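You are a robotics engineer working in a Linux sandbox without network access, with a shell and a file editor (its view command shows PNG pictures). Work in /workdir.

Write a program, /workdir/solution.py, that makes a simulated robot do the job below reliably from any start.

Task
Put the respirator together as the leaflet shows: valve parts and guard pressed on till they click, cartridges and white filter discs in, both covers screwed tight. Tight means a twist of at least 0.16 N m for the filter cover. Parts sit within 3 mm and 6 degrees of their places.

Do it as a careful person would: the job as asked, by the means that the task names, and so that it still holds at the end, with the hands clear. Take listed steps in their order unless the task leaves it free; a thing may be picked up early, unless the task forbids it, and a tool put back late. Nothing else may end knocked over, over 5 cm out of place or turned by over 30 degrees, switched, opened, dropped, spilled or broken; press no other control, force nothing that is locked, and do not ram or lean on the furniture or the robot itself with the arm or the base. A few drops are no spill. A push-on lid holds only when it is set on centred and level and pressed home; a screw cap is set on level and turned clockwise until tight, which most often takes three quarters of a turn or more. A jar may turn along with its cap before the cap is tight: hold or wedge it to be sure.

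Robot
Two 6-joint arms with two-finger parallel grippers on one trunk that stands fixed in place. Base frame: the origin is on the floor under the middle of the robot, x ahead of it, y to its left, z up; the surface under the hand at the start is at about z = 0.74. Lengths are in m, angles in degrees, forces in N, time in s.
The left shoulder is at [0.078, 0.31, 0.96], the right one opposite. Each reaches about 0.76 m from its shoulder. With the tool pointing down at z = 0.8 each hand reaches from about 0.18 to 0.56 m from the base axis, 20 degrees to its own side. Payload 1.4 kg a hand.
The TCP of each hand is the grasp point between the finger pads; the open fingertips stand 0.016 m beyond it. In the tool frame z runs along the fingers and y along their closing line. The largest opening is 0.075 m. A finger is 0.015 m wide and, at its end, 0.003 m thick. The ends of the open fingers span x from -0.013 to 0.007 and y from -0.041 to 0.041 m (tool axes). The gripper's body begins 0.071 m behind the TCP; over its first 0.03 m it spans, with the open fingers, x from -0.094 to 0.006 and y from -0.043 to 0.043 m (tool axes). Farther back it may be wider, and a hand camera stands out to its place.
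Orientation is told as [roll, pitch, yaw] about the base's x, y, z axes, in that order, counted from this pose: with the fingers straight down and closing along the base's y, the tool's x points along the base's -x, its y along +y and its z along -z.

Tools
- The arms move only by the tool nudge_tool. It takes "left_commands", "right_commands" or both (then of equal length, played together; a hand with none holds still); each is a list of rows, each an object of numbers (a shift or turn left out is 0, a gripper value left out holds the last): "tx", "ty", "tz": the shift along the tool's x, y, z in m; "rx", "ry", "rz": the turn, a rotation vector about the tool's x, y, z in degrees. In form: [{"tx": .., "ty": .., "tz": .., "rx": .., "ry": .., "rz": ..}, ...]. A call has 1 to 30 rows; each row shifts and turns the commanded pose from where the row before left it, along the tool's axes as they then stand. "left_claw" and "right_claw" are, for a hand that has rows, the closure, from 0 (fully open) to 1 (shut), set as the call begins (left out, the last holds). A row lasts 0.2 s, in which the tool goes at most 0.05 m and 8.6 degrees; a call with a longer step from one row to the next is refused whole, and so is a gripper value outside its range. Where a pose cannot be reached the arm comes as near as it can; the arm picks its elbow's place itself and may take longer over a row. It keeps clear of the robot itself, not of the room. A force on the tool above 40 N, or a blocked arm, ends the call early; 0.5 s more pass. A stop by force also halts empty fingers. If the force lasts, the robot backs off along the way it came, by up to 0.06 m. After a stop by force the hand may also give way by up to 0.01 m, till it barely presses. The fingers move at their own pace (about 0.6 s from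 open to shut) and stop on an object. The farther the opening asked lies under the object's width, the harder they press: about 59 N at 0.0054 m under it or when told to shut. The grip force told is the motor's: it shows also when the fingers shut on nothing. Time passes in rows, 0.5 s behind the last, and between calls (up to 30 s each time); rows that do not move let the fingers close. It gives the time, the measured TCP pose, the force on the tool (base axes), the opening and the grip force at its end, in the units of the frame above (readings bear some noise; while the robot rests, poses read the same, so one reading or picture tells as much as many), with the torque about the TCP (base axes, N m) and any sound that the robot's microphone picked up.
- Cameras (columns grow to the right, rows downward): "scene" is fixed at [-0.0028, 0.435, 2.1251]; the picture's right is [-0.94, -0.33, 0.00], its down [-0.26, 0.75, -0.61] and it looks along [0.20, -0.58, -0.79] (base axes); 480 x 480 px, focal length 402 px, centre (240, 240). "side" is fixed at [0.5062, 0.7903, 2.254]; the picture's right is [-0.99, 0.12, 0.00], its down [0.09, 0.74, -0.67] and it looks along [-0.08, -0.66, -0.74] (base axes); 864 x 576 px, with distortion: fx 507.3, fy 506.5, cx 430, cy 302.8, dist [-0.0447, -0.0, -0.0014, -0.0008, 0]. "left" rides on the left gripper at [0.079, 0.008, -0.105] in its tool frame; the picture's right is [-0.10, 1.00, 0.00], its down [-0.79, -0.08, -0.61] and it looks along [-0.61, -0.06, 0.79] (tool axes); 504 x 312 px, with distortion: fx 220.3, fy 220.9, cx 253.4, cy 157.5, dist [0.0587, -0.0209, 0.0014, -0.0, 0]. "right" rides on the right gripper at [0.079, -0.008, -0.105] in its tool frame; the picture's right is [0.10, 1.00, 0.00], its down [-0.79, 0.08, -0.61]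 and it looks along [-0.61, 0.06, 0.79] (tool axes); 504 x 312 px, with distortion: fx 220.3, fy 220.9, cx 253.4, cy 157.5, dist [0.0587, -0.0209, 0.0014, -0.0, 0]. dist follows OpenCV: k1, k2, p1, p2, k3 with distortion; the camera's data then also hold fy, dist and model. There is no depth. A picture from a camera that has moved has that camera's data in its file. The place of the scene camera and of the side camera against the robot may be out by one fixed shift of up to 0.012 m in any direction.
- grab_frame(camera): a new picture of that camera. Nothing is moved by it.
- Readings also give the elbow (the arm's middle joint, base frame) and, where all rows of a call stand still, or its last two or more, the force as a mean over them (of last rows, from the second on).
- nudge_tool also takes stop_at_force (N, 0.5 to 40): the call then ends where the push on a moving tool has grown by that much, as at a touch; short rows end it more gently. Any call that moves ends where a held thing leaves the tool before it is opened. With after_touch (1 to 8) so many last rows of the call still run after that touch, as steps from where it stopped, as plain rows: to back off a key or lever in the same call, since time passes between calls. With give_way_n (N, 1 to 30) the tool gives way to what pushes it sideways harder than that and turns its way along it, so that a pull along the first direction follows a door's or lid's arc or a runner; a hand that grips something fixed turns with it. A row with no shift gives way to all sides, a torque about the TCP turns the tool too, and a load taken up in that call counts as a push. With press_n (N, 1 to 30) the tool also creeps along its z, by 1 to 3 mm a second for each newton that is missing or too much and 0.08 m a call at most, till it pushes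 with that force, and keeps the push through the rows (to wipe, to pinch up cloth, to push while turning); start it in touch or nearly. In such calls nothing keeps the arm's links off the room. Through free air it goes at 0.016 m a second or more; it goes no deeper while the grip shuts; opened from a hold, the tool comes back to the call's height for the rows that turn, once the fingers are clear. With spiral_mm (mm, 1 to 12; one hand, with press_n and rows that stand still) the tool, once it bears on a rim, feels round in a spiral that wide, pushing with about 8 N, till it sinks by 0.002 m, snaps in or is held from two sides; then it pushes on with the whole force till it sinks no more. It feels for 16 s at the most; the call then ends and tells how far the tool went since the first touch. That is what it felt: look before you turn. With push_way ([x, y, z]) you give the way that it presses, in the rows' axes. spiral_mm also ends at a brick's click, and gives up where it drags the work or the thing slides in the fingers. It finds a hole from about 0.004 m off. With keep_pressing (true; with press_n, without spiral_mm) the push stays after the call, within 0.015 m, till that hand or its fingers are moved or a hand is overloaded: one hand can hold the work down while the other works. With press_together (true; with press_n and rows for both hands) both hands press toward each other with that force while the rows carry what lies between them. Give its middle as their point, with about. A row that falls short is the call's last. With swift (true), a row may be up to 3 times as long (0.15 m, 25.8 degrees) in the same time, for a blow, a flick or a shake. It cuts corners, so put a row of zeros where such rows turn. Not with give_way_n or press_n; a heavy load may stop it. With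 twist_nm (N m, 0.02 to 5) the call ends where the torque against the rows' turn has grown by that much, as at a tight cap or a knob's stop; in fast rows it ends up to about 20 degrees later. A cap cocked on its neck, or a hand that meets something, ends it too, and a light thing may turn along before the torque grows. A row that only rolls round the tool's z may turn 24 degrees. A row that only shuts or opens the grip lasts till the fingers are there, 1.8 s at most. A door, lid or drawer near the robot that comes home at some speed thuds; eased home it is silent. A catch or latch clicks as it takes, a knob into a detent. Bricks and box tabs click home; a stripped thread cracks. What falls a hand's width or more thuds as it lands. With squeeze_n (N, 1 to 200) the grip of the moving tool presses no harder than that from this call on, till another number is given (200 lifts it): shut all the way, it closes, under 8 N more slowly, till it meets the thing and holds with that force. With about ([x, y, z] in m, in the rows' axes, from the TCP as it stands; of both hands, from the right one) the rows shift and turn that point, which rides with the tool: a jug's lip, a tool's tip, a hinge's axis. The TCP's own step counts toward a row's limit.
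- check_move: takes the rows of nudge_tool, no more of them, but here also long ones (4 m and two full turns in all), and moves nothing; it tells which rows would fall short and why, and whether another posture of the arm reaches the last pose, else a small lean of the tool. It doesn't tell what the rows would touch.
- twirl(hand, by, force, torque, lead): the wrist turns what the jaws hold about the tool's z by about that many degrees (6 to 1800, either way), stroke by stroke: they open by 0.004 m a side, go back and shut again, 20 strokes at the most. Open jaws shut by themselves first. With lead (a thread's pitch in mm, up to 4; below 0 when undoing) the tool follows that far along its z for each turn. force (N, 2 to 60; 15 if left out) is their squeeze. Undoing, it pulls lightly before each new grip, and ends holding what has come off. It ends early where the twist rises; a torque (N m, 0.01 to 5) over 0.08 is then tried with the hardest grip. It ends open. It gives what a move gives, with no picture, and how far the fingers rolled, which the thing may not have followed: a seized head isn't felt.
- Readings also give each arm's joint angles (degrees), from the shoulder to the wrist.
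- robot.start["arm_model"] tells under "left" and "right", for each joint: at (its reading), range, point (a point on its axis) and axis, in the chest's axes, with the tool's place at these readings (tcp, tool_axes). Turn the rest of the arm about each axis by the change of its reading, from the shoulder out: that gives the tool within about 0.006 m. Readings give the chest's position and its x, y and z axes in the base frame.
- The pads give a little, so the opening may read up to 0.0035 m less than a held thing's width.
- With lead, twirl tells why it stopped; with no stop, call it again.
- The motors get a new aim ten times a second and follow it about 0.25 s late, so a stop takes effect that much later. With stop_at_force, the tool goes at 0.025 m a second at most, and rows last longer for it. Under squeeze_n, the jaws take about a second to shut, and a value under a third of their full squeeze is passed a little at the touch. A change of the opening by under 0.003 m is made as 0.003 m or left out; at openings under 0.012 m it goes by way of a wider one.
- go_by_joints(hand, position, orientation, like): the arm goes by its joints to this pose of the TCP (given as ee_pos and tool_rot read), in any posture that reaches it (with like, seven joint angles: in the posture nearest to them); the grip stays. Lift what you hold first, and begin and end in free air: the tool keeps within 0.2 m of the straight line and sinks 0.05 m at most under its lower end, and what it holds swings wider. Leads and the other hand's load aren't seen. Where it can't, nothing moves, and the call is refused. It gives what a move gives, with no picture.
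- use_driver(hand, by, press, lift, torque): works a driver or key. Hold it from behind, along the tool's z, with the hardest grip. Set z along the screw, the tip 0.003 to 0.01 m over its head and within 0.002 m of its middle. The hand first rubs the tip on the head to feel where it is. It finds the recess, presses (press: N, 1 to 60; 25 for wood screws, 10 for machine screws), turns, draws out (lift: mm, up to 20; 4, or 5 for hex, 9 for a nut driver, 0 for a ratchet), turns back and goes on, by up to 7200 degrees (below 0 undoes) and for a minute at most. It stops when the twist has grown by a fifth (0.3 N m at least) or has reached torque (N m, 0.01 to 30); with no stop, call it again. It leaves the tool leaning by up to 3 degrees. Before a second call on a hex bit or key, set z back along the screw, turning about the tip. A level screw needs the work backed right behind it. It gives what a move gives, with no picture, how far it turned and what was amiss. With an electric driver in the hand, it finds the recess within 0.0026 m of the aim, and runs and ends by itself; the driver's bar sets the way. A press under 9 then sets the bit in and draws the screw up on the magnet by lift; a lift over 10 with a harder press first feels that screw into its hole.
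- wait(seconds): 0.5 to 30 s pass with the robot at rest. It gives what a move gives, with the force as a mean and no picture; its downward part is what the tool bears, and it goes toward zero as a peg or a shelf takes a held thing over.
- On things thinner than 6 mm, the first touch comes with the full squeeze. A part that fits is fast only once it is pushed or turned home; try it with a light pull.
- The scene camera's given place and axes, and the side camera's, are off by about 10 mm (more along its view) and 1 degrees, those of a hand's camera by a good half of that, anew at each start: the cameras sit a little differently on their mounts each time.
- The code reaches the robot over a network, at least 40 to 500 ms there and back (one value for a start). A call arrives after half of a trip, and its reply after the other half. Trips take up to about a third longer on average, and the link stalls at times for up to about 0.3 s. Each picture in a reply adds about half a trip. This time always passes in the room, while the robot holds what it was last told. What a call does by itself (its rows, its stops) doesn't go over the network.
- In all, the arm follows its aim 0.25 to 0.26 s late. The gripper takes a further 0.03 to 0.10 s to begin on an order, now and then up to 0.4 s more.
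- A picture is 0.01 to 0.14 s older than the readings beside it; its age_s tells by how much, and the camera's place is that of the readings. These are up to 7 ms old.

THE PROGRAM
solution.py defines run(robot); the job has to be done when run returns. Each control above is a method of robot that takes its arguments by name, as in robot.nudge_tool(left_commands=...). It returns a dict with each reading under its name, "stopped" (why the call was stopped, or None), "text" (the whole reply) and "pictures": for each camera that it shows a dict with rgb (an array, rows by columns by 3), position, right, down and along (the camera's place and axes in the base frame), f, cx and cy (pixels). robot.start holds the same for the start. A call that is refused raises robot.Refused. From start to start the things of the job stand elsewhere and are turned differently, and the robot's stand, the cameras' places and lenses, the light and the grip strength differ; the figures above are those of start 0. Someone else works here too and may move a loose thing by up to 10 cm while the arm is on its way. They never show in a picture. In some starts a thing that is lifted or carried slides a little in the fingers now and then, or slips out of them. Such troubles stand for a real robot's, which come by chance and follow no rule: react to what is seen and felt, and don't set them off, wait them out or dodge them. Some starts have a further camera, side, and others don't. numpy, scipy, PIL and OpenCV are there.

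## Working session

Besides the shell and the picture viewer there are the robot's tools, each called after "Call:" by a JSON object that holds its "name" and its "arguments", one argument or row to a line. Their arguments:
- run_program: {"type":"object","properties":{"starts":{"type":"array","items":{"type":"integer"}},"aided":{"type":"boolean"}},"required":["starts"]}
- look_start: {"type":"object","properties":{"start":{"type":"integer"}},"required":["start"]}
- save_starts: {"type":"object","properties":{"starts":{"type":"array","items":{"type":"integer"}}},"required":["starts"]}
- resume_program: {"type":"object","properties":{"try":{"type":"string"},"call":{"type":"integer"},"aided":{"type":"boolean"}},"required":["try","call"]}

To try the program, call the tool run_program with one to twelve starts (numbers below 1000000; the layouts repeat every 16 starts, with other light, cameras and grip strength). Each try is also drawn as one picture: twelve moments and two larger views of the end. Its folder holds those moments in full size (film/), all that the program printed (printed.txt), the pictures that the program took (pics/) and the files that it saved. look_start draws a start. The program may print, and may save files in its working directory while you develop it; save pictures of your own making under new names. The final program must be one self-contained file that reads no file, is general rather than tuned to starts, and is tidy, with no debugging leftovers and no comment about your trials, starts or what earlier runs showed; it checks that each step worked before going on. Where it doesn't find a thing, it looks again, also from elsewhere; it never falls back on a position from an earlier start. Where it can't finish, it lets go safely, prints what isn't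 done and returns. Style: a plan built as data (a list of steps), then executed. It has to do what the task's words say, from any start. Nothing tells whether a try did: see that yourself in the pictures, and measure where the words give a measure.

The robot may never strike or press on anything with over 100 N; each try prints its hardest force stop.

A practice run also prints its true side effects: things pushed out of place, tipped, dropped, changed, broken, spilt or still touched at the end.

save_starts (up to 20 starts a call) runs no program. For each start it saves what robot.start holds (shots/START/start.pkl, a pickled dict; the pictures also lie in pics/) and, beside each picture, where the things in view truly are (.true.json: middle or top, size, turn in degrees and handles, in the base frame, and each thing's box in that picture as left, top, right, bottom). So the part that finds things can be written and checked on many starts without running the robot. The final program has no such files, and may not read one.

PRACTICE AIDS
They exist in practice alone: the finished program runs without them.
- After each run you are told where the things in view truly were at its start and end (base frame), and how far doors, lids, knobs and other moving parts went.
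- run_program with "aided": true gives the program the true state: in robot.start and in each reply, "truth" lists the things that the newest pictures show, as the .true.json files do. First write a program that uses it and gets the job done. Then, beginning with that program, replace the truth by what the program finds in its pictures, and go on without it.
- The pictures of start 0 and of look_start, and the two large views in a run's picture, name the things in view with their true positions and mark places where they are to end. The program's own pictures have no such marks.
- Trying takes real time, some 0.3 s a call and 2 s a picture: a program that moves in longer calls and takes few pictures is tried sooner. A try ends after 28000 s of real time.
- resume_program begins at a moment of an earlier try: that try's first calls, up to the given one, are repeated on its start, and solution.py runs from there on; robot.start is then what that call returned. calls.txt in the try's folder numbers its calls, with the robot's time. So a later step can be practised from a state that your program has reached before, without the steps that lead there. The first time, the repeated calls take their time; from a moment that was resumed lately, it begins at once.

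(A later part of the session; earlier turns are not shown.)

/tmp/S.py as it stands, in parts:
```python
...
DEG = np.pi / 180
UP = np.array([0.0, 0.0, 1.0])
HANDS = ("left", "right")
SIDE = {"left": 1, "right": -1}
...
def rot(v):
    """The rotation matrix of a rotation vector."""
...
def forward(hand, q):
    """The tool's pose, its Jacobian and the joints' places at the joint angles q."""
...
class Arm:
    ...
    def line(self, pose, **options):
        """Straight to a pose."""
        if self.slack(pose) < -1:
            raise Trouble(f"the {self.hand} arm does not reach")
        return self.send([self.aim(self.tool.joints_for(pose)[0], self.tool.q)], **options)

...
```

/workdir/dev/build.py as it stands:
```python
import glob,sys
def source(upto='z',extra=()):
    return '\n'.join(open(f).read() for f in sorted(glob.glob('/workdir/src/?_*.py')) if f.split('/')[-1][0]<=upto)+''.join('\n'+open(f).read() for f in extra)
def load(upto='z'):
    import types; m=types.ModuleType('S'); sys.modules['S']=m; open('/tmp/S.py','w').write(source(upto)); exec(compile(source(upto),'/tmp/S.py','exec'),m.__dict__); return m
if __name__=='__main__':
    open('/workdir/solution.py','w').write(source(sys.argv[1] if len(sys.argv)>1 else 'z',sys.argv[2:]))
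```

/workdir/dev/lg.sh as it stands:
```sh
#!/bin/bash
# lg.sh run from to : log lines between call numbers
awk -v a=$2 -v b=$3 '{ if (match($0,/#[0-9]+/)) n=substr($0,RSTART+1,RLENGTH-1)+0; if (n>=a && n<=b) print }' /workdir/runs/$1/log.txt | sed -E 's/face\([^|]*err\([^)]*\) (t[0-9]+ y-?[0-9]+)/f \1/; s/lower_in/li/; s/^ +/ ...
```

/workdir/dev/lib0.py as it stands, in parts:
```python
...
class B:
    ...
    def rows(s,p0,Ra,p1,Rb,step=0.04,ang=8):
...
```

Call:
{"name": "run_program", "arguments": {
  "starts": [23,16,5]
}}

```text
start 23: the program ran to its end; ended at 195 s after 228 calls; force stops 0; side effects: none; picture: runs/034_start23/film.png
truly, at the start (base frame, m): respirator facepiece middle [0.506, -0.087, 0.787], turned 91.0 degrees; filter cartridge middle [0.481, 0.075, 0.761], turned -79.0 degrees; white filter disc middle [0.42, 0.215, 0.758], turned -90.0 degrees; filter cartridge middle [0.372, -0.224, 0.761], turned -114.0 degrees; white filter disc middle [0.42, -0.315, 0.758], turned -90.0 degrees; valve seat middle [0.4, 0.044, 0.76], turned 140.0 degrees; orange valve disc middle [0.383, -0.07, 0.754], turned -5.0 degrees; valve guard middle [0.375, -0.125, 0.765], turned -90.0 degrees; blue valve disc middle [0.302, 0.028, 0.746], turned -164.0 degrees; filter cover middle [0.451, 0.308, 0.761], turned 72.0 degrees; blue valve disc middle [0.461, -0.426, 0.746], turned 93.0 degrees; filter cover middle [0.641, -0.325, 0.762], turned -130.0 degrees; respirator board middle [0.47, -0.05, 0.748], turned -90.0 degrees
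truly, at the end (base frame, m): respirator facepiece middle [0.506, -0.087, 0.787], turned 91.0 degrees; filter cartridge middle [0.481, 0.075, 0.761], turned -79.0 degrees; white filter disc middle [0.42, 0.215, 0.758], turned -90.0 degrees; filter cartridge middle [0.372, -0.224, 0.761], turned -114.0 degrees; white filter disc middle [0.42, -0.315, 0.758], turned -90.0 degrees; valve seat middle [0.4, 0.044, 0.76], turned 140.0 degrees; orange valve disc middle [0.383, -0.07, 0.754], turned -5.0 degrees; valve guard middle [0.375, -0.125, 0.765], turned -90.0 degrees; blue valve disc middle [0.302, 0.028, 0.746], turned -164.0 degrees; filter cover middle [0.451, 0.308, 0.761], turned 72.0 degrees; blue valve disc middle [0.461, -0.426, 0.746], turned 93.0 degrees; filter cover middle [0.641, -0.325, 0.762], turned -130.0 degrees

start 16: the program ran to its end; ended at 210 s after 229 calls; force stops 0; side effects: none; picture: runs/034_start16/film.png
truly, at the start (base frame, m): respirator facepiece middle [0.518, -0.086, 0.787], turned -74.0 degrees; filter cartridge middle [0.483, 0.104, 0.761], turned 92.0 degrees; white filter disc middle [0.404, 0.205, 0.758], turned -86.0 degrees; filter cartridge middle [0.478, -0.238, 0.761], turned 108.0 degrees; white filter disc middle [0.439, -0.324, 0.758], turned -86.0 degrees; valve seat middle [0.37, -0.017, 0.76], turned -7.0 degrees; orange valve disc middle [0.396, -0.067, 0.754], turned 139.0 degrees; valve guard middle [0.37, -0.134, 0.765], turned -101.0 degrees; blue valve disc middle [0.551, 0.184, 0.754], turned 152.0 degrees; filter cover middle [0.531, 0.277, 0.765], turned 25.0 degrees; blue valve disc middle [0.34, -0.271, 0.754], turned 131.0 degrees; filter cover middle [0.595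, -0.289, 0.765], turned -137.0 degrees; respirator board middle [0.471, -0.056, 0.748], turned -86.0 degrees
truly, at the end (base frame, m): respirator facepiece middle [0.518, -0.086, 0.787], turned -74.0 degrees; filter cartridge middle [0.483, 0.104, 0.761], turned 92.0 degrees; white filter disc middle [0.404, 0.205, 0.758], turned -86.0 degrees; filter cartridge middle [0.478, -0.238, 0.761], turned 108.0 degrees; white filter disc middle [0.439, -0.324, 0.758], turned -86.0 degrees; valve seat middle [0.37, -0.017, 0.76], turned -7.0 degrees; orange valve disc middle [0.396, -0.067, 0.754], turned 139.0 degrees; valve guard middle [0.37, -0.134, 0.765], turned -101.0 degrees; blue valve disc middle [0.551, 0.184, 0.754], turned 152.0 degrees; filter cover middle [0.531, 0.277, 0.765], turned 25.0 degrees; blue valve disc middle [0.34, -0.271, 0.754], turned 131.0 degrees; filter cover middle [0.595, -0.289, 0.765], turned -137.0 degrees

start 5: the program ran to its end; ended at 239 s after 228 calls; force stops 0; side effects: none; picture: runs/034_start5/film.png
truly, at the start (base frame, m): respirator facepiece middle [0.469, -0.1, 0.787], turned -90.0 degrees; filter cartridge middle [0.512, 0.045, 0.761], turned -99.0 degrees; white filter disc middle [0.37, 0.165, 0.758], turned -90.0 degrees; filter cartridge middle [0.404, -0.454, 0.757], turned -39.0 degrees; white filter disc middle [0.37, -0.365, 0.758], turned -90.0 degrees; valve seat middle [0.352, -0.013, 0.76], turned -100.0 degrees; orange valve disc middle [0.338, -0.093, 0.754], turned -126.0 degrees; valve guard middle [0.305, -0.168, 0.765], turned -12.0 degrees; blue valve disc middle [0.291, 0.141, 0.754], turned 29.0 degrees; filter cover middle [0.484, 0.217, 0.765], turned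 -124.0 degrees; blue valve disc middle [0.577, -0.139, 0.752], turned 113.0 degrees; filter cover middle [0.538, -0.343, 0.765], turned -90.0 degrees; respirator board middle [0.42, -0.1, 0.748], turned -90.0 degrees; respirator leaflet middle [0.713, -0.096, 0.873], turned -91.0 degrees
truly, at the end (base frame, m): respirator facepiece middle [0.469, -0.1, 0.787], turned -90.0 degrees; filter cartridge middle [0.512, 0.045, 0.761], turned -99.0 degrees; white filter disc middle [0.37, 0.165, 0.758], turned -90.0 degrees; filter cartridge middle [0.404, -0.454, 0.757], turned -39.0 degrees; white filter disc middle [0.37, -0.365, 0.758], turned -90.0 degrees; valve seat middle [0.352, -0.013, 0.76], turned -100.0 degrees; orange valve disc middle [0.338, -0.093, 0.754], turned -126.0 degrees; valve guard middle [0.305, -0.168, 0.765], turned -12.0 degrees; blue valve disc middle [0.291, 0.141, 0.754], turned 29.0 degrees; filter cover middle [0.484, 0.217, 0.765], turned -124.0 degrees; blue valve disc middle [0.577, -0.139, 0.752], turned 113.0 degrees; filter cover middle [0.538, -0.343, 0.765], turned -90.0 degrees; respirator board middle [0.42, -0.1, 0.748], turned -90.0 degrees
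```

```bash
cd /workdir && cat > dev/ikv3.py <<'E'
import pickle,sys,numpy as np,cv2,glob
R=sorted(glob.glob(f'runs/{sys.argv[1]}_start*')); im=np.full((2*400,3*500,3),255,np.uint8); cols=[(255,0,0),(255,160,0),(0,0,255),(0,160,255),(0,150,0),(120,220,0)]
for j in range(6):
    x0,y0=(j%3)*500+250,(j//3)*400+200; k=100
    for g in np.arange(-2,2.1,0.5):
        cv2.line(im,(int(x0+g*k),y0-190),(int(x0+g*k),y0+190),(225,)*3 if g else (0,0,0)); cv2.line(im,(x0-240,int(y0-g*k*.9)),(x0+240,int(y0-g*k*.9)),(225,)*3 if g else (0,0,0))
    cv2.putText(im,'J%d'%(j+1),(x0-230,y0-170),0,0.7,(0,0,0))
    for ri,r in enumerate(R):
        for hand,q,s,d,dp,dq in pickle.load(open(r+'/ik.pkl','rb')):
            if s[j]: cv2.circle(im,(int(x0+s[j]*k),int(y0-(d[j]+np.random.uniform(-.03,.03))*k*.9)),2,cols[2*ri+(hand=='right')],-1)
cv2.imwrite('/tmp/ik.png',im)
D=np.array([o[5] for r in R for o in pickle.load(open(r+'/ik.pkl','rb'))]); print('reading - inverse',D.mean(0).round(3),D.std(0).round(3))
E
python3 dev/ikv3.py 034
```

```text
reading - inverse [ 0.    -0.002  0.003 -0.002 -0.002 -0.001] [0.036 0.049 0.066 0.056 0.041 0.042]
```

View /tmp/ik.png

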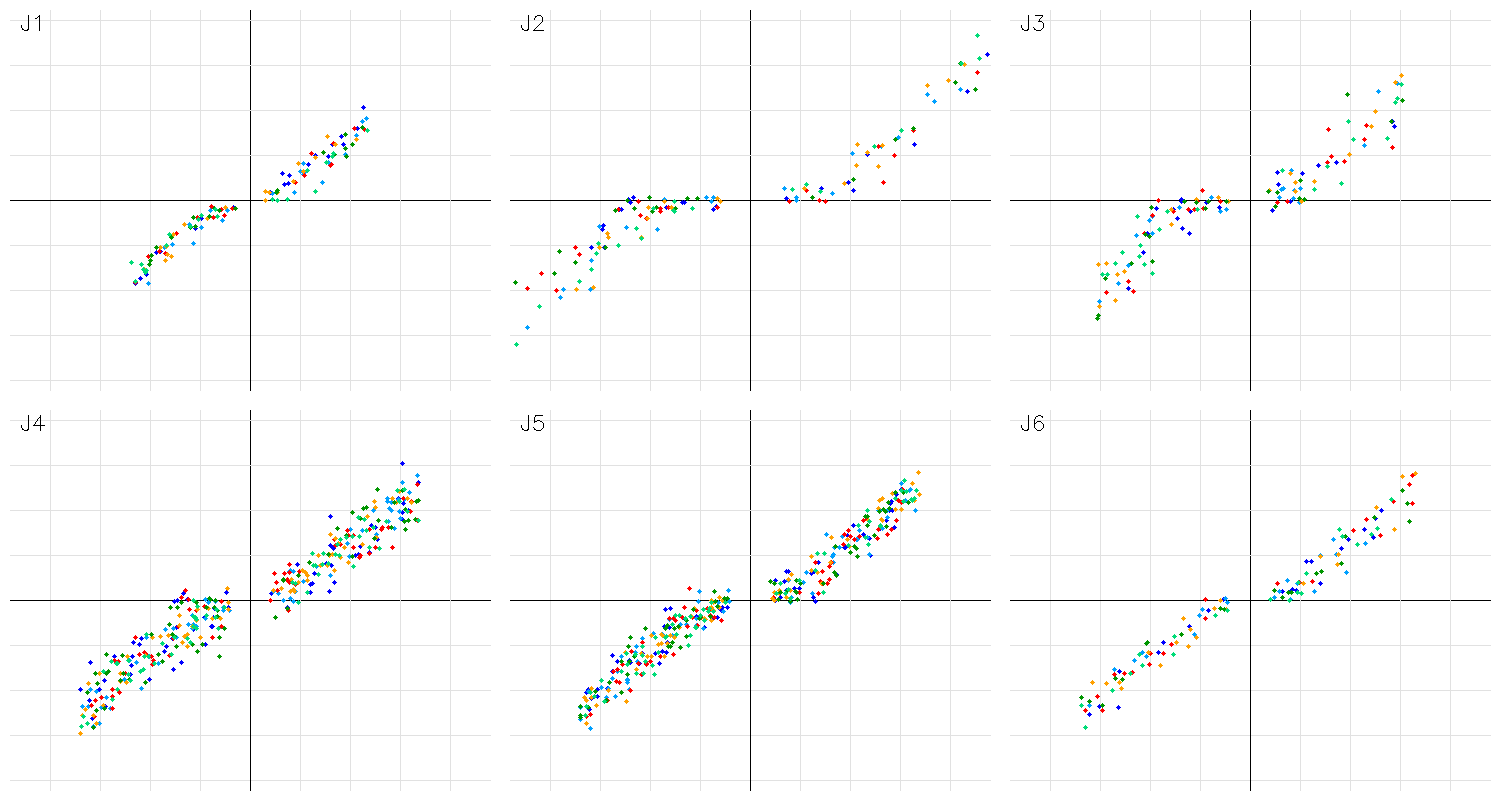

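```bash
cd /workdir && cat > dev/ikv4.py <<'E'
import pickle,sys,numpy as np,glob
np.set_printoptions(precision=2,suppress=True,linewidth=200)
R=sorted(glob.glob(f'runs/{sys.argv[1]}_start*')); rows=[]
for r in R:
    O=pickle.load(open(r+'/ik.pkl','rb'))
    for a,b in zip(O,O[1:]):
        if a[0]==b[0]: rows.append((b[2],b[3],a[2]-a[3],a[3],b[4]))
s,d,lp,dp,step=map(np.array,zip(*rows))
for j in range(6):
    for sg in (1,-1):
        m=s[:,j]*sg>0
        if j==1: m&=np.abs(s[:,j])>(0.7 if sg>0 else 1.1)
        A=np.c_[s[m,j],np.ones(m.sum())]; c=np.linalg.lstsq(A,d[m,j],rcond=None)[0]; B=np.c_[A,lp[m,j],dp[m,j]]; c2=np.linalg.lstsq(B,d[m,j],rcond=None)[0]
        small=m&(np.abs(s[:,j])<0.7)
        print('J%d'%(j+1),sg,'fit',c,'res %.2f'%(d[m,j]-A@c).std(),'with history',c2,'res %.2f'%(d[m,j]-B@c2).std(),'small: s %.2f d %.2f sd %.2f'%(s[small,j].mean(),d[small,j].mean(),d[small,j].std()) if small.any() else '')
    m=s[:,j]==0; B=np.c_[np.ones(m.sum()),lp[m,j]]; c=np.linalg.lstsq(B,d[m,j],rcond=None)[0]
    print('   idle: mean %.3f sd %.3f'%(d[m,j].mean(),d[m,j].std()),c,'res %.3f'%(d[m,j]-B@c).std())
m=(s[:,1]>0.8); print('shoulder only: elbow',d[m,2].mean().round(2),d[m,2].std().round(2),'J4',d[m,3].mean().round(2),d[m,3].std().round(2))
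E
python3 dev/ikv4.py 034
```

```text
J1 1 fit [ 0.8  -0.12] res 0.10 with history [ 0.79 -0.11  0.13 -0.13] res 0.09 small: s 0.41 d 0.22 sd 0.15
J1 -1 fit [0.82 0.14] res 0.08 with history [ 0.82  0.14  0.05 -0.05] res 0.08 small: s -0.42 d -0.20 sd 0.10
   idle: mean 0.003 sd 0.082 [ 0.   -0.18] res 0.076
J2 1 fit [ 0.96 -0.69] res 0.15 with history [ 0.96 -0.69  0.   -0.  ] res 0.15 
J2 -1 fit [1.04 1.1 ] res 0.20 with history [ 1.07  1.14 -0.34  0.34] res 0.19 
   idle: mean 0.002 sd 0.058 [ 0. -0.] res 0.058
J3 1 fit [ 0.88 -0.23] res 0.19 with history [ 0.88 -0.23  0.07 -0.07] res 0.19 small: s 0.41 d 0.11 sd 0.13
J3 -1 fit [0.88 0.39] res 0.19 with history [ 0.87  0.39  0.05 -0.05] res 0.19 small: s -0.47 d -0.06 sd 0.10
   idle: mean 0.003 sd 0.062 [0.01 0.08] res 0.059
J4 1 fit [ 0.77 -0.14] res 0.15 with history [ 0.77 -0.14  0.01  0.  ] res 0.15 small: s 0.44 d 0.19 sd 0.15
J4 -1 fit [0.81 0.18] res 0.19 with history [ 0.81  0.18 -0.01 -0.02] res 0.19 small: s -0.46 d -0.21 sd 0.18
   idle: mean -0.000 sd 0.095 [-0.    0.01] res 0.095
J5 1 fit [ 0.87 -0.23] res 0.13 with history [ 0.86 -0.23 -0.07 -0.02] res 0.12 small: s 0.43 d 0.16 sd 0.13
J5 -1 fit [0.84 0.25] res 0.13 with history [ 0.84  0.26 -0.01 -0.06] res 0.12 small: s -0.44 d -0.14 sd 0.13
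   idle: mean -0.004 sd 0.075 [-0.01 -0.08] res 0.071
J6 1 fit [ 0.89 -0.24] res 0.13 with history [ 0.89 -0.24 -0.01  0.01] res 0.13 small: s 0.44 d 0.14 sd 0.11
J6 -1 fit [0.83 0.18] res 0.11 with history [ 0.83  0.18 -0.13  0.13] res 0.10 small: s -0.42 d -0.17 sd 0.15
   idle: mean 0.001 sd 0.053 [0.   0.02] res 0.053
shoulder only: elbow 0.04 0.12 J4 -0.02 0.08
```

```bash
cd /workdir && cat > dev/ikv5.py <<'E'
import pickle,sys,numpy as np,glob
np.set_printoptions(precision=2,suppress=True,linewidth=200)
for r in sorted(glob.glob(f'runs/{sys.argv[1]}_start*')):
    O=pickle.load(open(r+'/ik.pkl','rb'))
    for hand in('left','right'):
        q,s,d=(np.array([o[i] for o in O if o[0]==hand]) for i in (1,2,3))
        out=[]
        for j in (3,4):
            m=s[:,j]!=0; e=d[m,j]-0.8*np.sign(s[m,j])*(np.abs(s[m,j])-0.22)
            P=np.arange(0.25,3,0.005)
            for nm,x,w in (('end',(q+d)[m,j],np.ones(m.sum())),('cmd',(q+s)[m,j],e/e.std())):
                a=np.abs(np.exp(2j*np.pi*x[None]/P[:,None])@w)/m.sum(); out.append('J%d %s P%.2f a%.2f'%(j+1,nm,P[a.argmax()],a.max()))
        print(r[-8:],hand,out)
O=pickle.load(open('runs/034_start23/ik.pkl','rb'))
for hand in ('left',):
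    q,s,d=(np.array([o[i] for o in O if o[0]==hand]) for i in (1,2,3)); m=s[:,3]!=0
    for c,e,sg in sorted(zip((q+s)[m,3],(q+d)[m,3],s[m,3])): print('%.2f>%.1f(%+.1f)'%(c,e,sg),end='  ')
E
python3 dev/ikv5.py 034
```

```text
_start16 left ['J4 end P0.35 a0.26', 'J4 cmd P0.59 a0.22', 'J5 end P0.36 a0.31', 'J5 cmd P0.44 a0.26']
_start16 right ['J4 end P1.38 a0.23', 'J4 cmd P0.65 a0.23', 'J5 end P0.52 a0.22', 'J5 cmd P3.00 a0.25']
_start23 left ['J4 end P1.34 a0.16', 'J4 cmd P0.37 a0.22', 'J5 end P0.81 a0.20', 'J5 cmd P0.33 a0.27']
_start23 right ['J4 end P0.27 a0.24', 'J4 cmd P0.26 a0.21', 'J5 end P1.03 a0.33', 'J5 cmd P0.28 a0.27']
4_start5 left ['J4 end P0.46 a0.19', 'J4 cmd P0.39 a0.19', 'J5 end P3.00 a0.29', 'J5 cmd P0.81 a0.28']
4_start5 right ['J4 end P0.28 a0.28', 'J4 cmd P0.43 a0.24', 'J5 end P3.00 a0.28', 'J5 cmd P0.63 a0.21']
59.61>60.0(-1.6)  59.62>60.0(-1.5)  59.62>59.9(-1.4)  59.91>60.3(-1.0)  60.09>60.4(-1.3)  60.14>60.4(-1.6)  60.30>60.2(+0.4)  60.35>60.8(-1.2)  60.40>60.2(+0.2)  60.48>61.1(-1.3)  60.50>60.3(+0.5)  60.55>61.0(-1.1)  60.66>60.4(+0.5)  60.70>60.5(+0.4)  60.78>60.6(+0.4)  60.85>60.6(+0.9)  60.87>61.3(-1.0)  60.93>60.9(-0.4)  60.97>60.8(+1.0)  61.01>61.7(-0.7)  61.04>61.7(-1.4)  61.19>60.7(+0.4)  61.20>61.2(+0.4)  61.32>61.5(-1.4)  61.36>61.3(+0.3)  61.40>61.6(-0.8)  61.54>61.1(+1.0)  61.60>61.0(+1.1)  61.62>61.9(-1.0)  61.63>61.3(+1.0)  61.68>62.1(-0.7)  61.69>61.5(+0.4)  61.74>62.0(-1.0)  61.76>62.5(-1.1)  61.82>61.8(-0.3)  61.90>61.5(+1.2)  61.91>61.4(+1.6)  61.94>62.3(-0.8)  61.96>62.4(-1.5)  62.19>61.6(+1.1)  62.21>61.6(+1.6)  62.23>62.6(-1.4)  62.25>62.6(-0.5)  62.29>62.7(-0.8)  62.31>62.0(+0.9)  62.39>62.9(-0.6)  62.44>62.3(+0.8)  62.46>63.2(-0.6)  62.53>62.1(+1.5)  62.63>63.0(-0.6)  62.82>62.3(+1.3)  62.84>62.9(+0.2)  62.99>63.5(-1.1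)  63.17>63.6(-0.5)  63.24>63.2(+0.3)  63.27>62.9(+1.7)  63.35>62.7(+1.3)  63.48>62.7(+1.7)  63.49>64.1(-0.6)  63.49>63.2(+1.0)  63.50>62.8(+1.2)  63.58>63.4(+0.3)  63.63>63.1(+1.3)  63.92>64.2(-0.3)  64.42>63.6(+1.4)  64.79>64.2(+1.4)  
```

```bash
cd /workdir && cat > dev/ikv6.py <<'E'
import sys; sys.path.insert(0,'/workdir/dev')
import build,pickle,glob; S=build.load('z'); from S import *
np.set_printoptions(precision=2,suppress=True,linewidth=200)
for hand in HANDS:
  A=[];B=[]
  for r in sorted(glob.glob(f'runs/{sys.argv[1]}_start*')):
    for h,q,s,d,dp,dq in pickle.load(open(r+'/ik.pkl','rb')):
        if h!=hand: continue
        p,J,_=forward(hand,q*DEG); b=rot(UP*q[0]*DEG*SIDE[hand]); m=b@dp[:3]*1000
        if s[1]>0.7:
            arc=b@J[:3,1]; A.append([m[2],*(m-arc*m[2]/arc[2])[:2]])
        if s[3]:
            e=0.8*np.sign(s)*np.maximum(np.abs(s)-0.22,0)*DEG; B.append([np.abs(s[3])<0.7,*(m-b@J[:3]@e*1000)])
  A=np.array(A); B=np.array(B); print(hand,'sink: dz',A[:,0].mean(),'off arc mean',A[:,1:].mean(0),'sd',A[:,1:].std(0),len(A)); print('  wrist: small',B[B[:,0]==1,1:].std(0),'large',B[B[:,0]==0,1:].std(0),'mean',B[:,1:].mean(0))
E
python3 dev/ikv6.py 034
```

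```text
left sink: dz -5.315789473684192 off arc mean [-0.11  0.05] sd [0.53 0.6 ] 19
  wrist: small [0.79 0.56 0.48] large [0.82 0.64 0.4 ] mean [-0.08  0.05 -0.04]
right sink: dz -4.2227272727272815 off arc mean [-0.06  0.19] sd [0.67 0.45] 22
  wrist: small [0.45 0.47 0.21] large [0.64 0.45 0.24] mean [-0.   -0.05  0.01]
```

```bash
cd /workdir && cat dev/replay.py; bash dev/lg.sh 031_start23 225 275 150 | grep -v trim; grep -h "catch_thread:" runs/030*/log.txt | cut -c1-220
```

```text
"""replay.py run [upto] : re-runs the estimator on a logged try with the present sources; writes /tmp/rp_<run>.txt and .pkl"""
import sys,os,pickle,io; sys.path.insert(0,'/workdir/dev')
import build; S=build.load('z')
src=open('/workdir/dev/hooks.py').read(); src=src[:src.index('_watch=watch')].replace("LOG=open('log.txt','w')","")
exec(src,S.__dict__); H=open('/workdir/dev/hooks.py').read(); exec(H[H.index('def dump_state'):H.index('swap=dict')],S.__dict__); S.note=lambda *a:None; from S import *
def replay(run,upto=10**9,each=None,out=None):
    L=pickle.load(open(f'/workdir/runs/{run}/log.pkl','rb')); OPS,ground=pickle.load(open(f'/workdir/runs/{run}/ops.pkl','rb'))
    class R:
        start=L[0][2]; i=1; seen=[]; n=0
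        def next(s):
            name,kw,r=L[s.i]; s.i+=1; s.n+='refused' not in r
            if r.get('truth'): s.seen=r['truth']
            return name,r
        def grab_frame(s,camera):
            name,r=s.next(); assert name=='grab_frame'; p=r['pictures'][camera]
            return {'pictures':{camera:{**p,'rgb':cv2.imdecode(np.frombuffer(p['rgb'],np.uint8),1)[...,::-1]}}}
        def any(s): return s.cur
    rb=R(); sc=Scene(rb); sc.ground=ground; rec=[]; fresh={}
    if run>='031' and (st:=pickle.load(open(f'/workdir/runs/{run}/states.pkl','rb'))['first'])['ground'] is not None: load_state(sc,st)
    def obj(x):
        if isinstance(x,tuple) and x and isinstance(x[0],str) and x[0][0]=='@':
            return {'@part':lambda:sc.parts[x[1]],'@tool':lambda:sc.arms[x[1]].tool,'@arm':lambda:sc.arms[x[1]],'@scene':lambda:sc,'@belief':lambda:sc.belief,'@pose':lambda:Pose(x[1],x[2])}[x[0]]()
        return x
    for name,at,a,k,state,held,who,line in OPS:
        if sum('refused' not in x[2] for x in L[1:at])>=upto+(each is not None): break
        while rb.i<at:
            nm,r=rb.next()
            if 'time' in r: rb.cur=r; sc.call('any')
        if rb.n>upto: break
        a=[obj(x) for x in a]
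        for p,st in zip(sc.parts,state):
            was=p.firm; p.site=st[0]; p.firm=st[2] if len(st)>2 else bool(p.site and p.kind!='cover' and fresh.get(p,0)<=0)
            if run<'031' and p.kind=='white' and p.site and not getattr(p,'pinned',0) and who not in('leave_on','let_go'):
                p.pinned=1; p.restart(Pose([*p.local.t[:2],0.0935]),doubt((0.7,0.7,0.2),0.2) if not os.environ.get('FIRMW') else doubt(0,0),sc.face)
            if os.environ.get('FIRMW') and getattr(p,'pinned',0) and p.site: p.firm=True
        if run<'031' and os.environ.get('CALM') and who=='lower_in' and name=='loosen' and (h:=next(x.held for x in sc.arms.values() if x.held)).against(sc.face)[0].t[2]>{'cover':.082,'white':.097,'cartridge':.08,'guard':.06}.get(h.kind,0): continue
        for h,x in held.items(): sc.arms[h].held=obj(x)
        if name=='restart': fresh[a[0]]=2
        if name=='watch':
            SHARES.clear(); bad=''
            try: S.watch(*a,**k)
            except Trouble as e: bad=' !!'
            for p in fresh: fresh[p]-=1
            txt='#%d %s %s '%(rb.n,who,a[1].hand[0])+' | '.join(describe(sc,p)+' s'+','.join(SHARES.get(p,[])) for p in a[2:]+[q for q in sc.parts if q not in a[2:] and (q is a[1].held or who=='leave_on' and q.site and not q.firm)])+bad
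            if out: print(txt,file=out,flush=True)
            if each: each(sc,who,a[1],a[2:]+[q for q in sc.parts if q not in a[2:] and (q is a[1].held or who=='leave_on' and q.site and not q.firm)],bad)
        else:
            getattr(a[0],name)(*a[1:],**k)
            if name=='look' and out: print('#%d search'%rb.n,' '.join('%s%d/%d'%(p.kind[:2],p.seen,p.missed) for p in sc.parts if not p.site),file=out,flush=True)
    while rb.n<upto<10**9 and rb.i<len(L):
        nm,r=rb.next()
        if 'time' in r: rb.cur=r; sc.call('any')
    return sc
def true_rel(sc,part):
    t=truth_of(sc,part); tf=truth_of(sc,sc.face)
    if t and tf: return rot(-UP*tf['yaw']*DEG)@(np.array(t['centre'])-tf['centre'])+[0,0,0.039-HEIGHT[part.kind]/2]
def biases(run,upto=10**9):
    rows=[]
    def each(sc,who,arm,parts,bad):
        for p in parts:
            if p is not sc.face and p.parent is not None and (tr:=true_rel(sc,p)) is not None and tr[2]<0.105 and tr[2]>0.045:
                rel=p.against(sc.face)[0]; d=sc.face.pose.R@(rel(UP*HEIGHT[p.kind]/2)-UP*HEIGHT[p.kind]/2-tr); b=arm.bearing(p.pose.t)
                if truth_of(sc,sc.face)['tilt']==0: rows.append((p.kind,'held' if p is arm.held else 'on',arm.hand,rot(-UP*b)@d*1000,np.mean(sc.view.found.get(p,np.nan)),np.mean(sc.view.found.get(sc.face,np.nan))))
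    replay(run,upto,each,open('/tmp/rp_%s.txt'%run,'w')); pickle.dump(rows,open('/tmp/rp_%s.pkl'%run,'wb')); return rows
def table(rows):
    for key in dict.fromkeys(r[:3] for r in rows):
        x=[r for r in rows if r[:3]==key]; d=np.array([r[3] for r in x]); print('%-9s %-4s %-5s n%3d  out/side/z'%(*key,len(x)),f1(d.mean(0)),'sd',f1(d.std(0)),'share min %.2f face %.2f'%(np.nanmin([r[4] for r in x]+[1]),np.nanmin([r[5] for r in x]+[1])))
if __name__=='__main__':
    table(biases(sys.argv[1],int(sys.argv[2]) if len(sys.argv)>2 else 10**9))
#236 come_round:1481 r cove(413 -218 765) t1 err(-10 -2 -0) t0 s76 | cove on(0.0 -0.1 73.8) t0.3 true(-0.5 0.5 74.5) t0 y271 s-,- F(-1 -0 1) w74.7
 #237 come_round F(1.7 0.3 0.9) Tz 0.00 moved(1.4 0.3 -0.1) yaw -0 w68.4 g28
#238 take:1503 r cove on(0.0 -0.1 73.8) t0.4 true(-0.5 0.5 74.5) t0 y271 s-,- | cove(413 -218 766) t1 err(-10 -2 1) t0 s76 F(2 0 1) w68.4
#240 take:1505 r cove on(0.0 -0.1 73.7) t0.4 true(-0.5 0.5 74.5) t0 y271 s92 | cove(411 -218 817) t2 err(-10 -1 0) t1 s75 F(0 0 -3) w68.4
>> #240 li second cup in hand(3.7 -0.3 24.6)(-8 0 -57) t=1018 real=1170
#243 li:1577 r f t0 y87 s82 | cove on(0.0 -0.1 73.7) t0.4 true(-0.5 0.5 74.5) t0 y271 s98 | cove on(1.4 0.4 137.6) t0.1 true(0.3 1.5 137.5) t1 y179 s7
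#245 li:1580 r f t0 y87 s80 | cove on(0.0 -0.1 73.7) t0.4 true(-0.5 0.5 74.5) t0 y271 s93 | cove on(1.8 -0.1 124.7) t0.9 true(1.4 0.6 125.5) t2 y179 s
#247 li:1580 r f t0 y87 s81 | cove on(0.0 -0.1 73.7) t0.4 true(-0.5 0.5 74.5) t0 y271 s100 | cove on(0.9 0.2 109.6) t0.5 true(0.3 1.5 109.5) t1 y179 s
#250 li:1585 r f t0 y87 s85 | cove on(0.1 -0.1 73.7) t0.4 true(-0.5 0.5 74.5) t0 y271 s98 | cove on(-0.6 0.1 101.5) t0.6 true(-0.7 1.5 101.5) t1 y179 
#254 descend:1572 r f t0 y87 s85 | cove on(0.1 -0.1 73.7) t0.4 true(-0.5 0.5 74.5) t0 y271 s98 | cove on(0.8 -0.1 98.9) t0.3 true(0.4 0.5 98.5) t1 y17
#257 descend:1572 r f t0 y87 s92 | cove on(0.1 -0.2 73.7) t0.5 true(-0.5 0.5 74.5) t0 y271 s98 | cove on(0.1 -0.5 93.1) t0.9 true(0.4 0.5 92.5) t0 y17
#259 descend:1572 r f t0 y87 s88 | cove on(0.1 -0.2 73.7) t0.5 true(-0.5 0.5 74.5) t0 y271 s98 | cove on(0.4 -0.6 87.8) t1.2 true(0.4 -0.5 87.5) t0 y1
#263 li:1590 r f t0 y87 s98 | cove on(0.2 -0.2 73.6) t0.5 true(-0.5 0.5 74.5) t0 y271 s98 | cove on(0.1 -0.0 86.2) t1.5 true(0.4 0.5 85.5) t1 y179 s75
 line_up (-0.1 -0.0 -7.7) -> (-2.8 -0.0 -7.5) 2
#266 li:1590 r f t0 y87 s93 | cove on(0.2 -0.2 73.6) t0.5 true(-0.5 0.5 74.5) t0 y271 s96 | cove on(1.8 -2.1 86.0) t0.9 true(1.5 -1.4 85.5) t0 y179 s7
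 sink (-2.8 -0.1 -10.5) -> (1.0 -0.1 -0.4) 2
#269 li:1594 r f t0 y86 s93 | cove on(0.1 -0.2 73.6) t0.5 true(-0.6 0.3 75.5) t0 y271 s97 | cove on(0.2 0.7 75.7) t1.4 true(0.2 -0.3 75.5) t0 y180 s80
#271 li:1601 r f t0 y86 s95 | cove on(0.1 -0.3 73.6) t0.5 true(0.4 0.4 74.5) t0 y271 s95 | cove on(0.3 0.2 74.9) t0.9 true(0.1 0.7 75.5) t0 y180 s77 F
>> #271 catch_thread  t=1046 real=1217
 #272 catch_thread F(-0.0 -0.5 4.4) Tz 0.01 moved(0.0 0.0 -0.1) yaw 0 w68.8 g9
#273 catch_thread:1645 r f t0 y86 s95 | cove on(0.1 -0.3 73.6) t0.5 true(0.4 0.4 74.5) t0 y271 s97 | cove on(0.4 -0.0 74.8) t0.7 true(0.1 0.7 75.5) t0
 #274 sweep F(2.0 1.2 3.4) Tz 0.08 moved(0.0 -0.2 -0.2) yaw -29 w68.8 g9
 #275 relax F(0.7 0.2 0.7) Tz 0.02 moved(-0.1 -0.0 0.5) yaw 0 w68.8 g9
```

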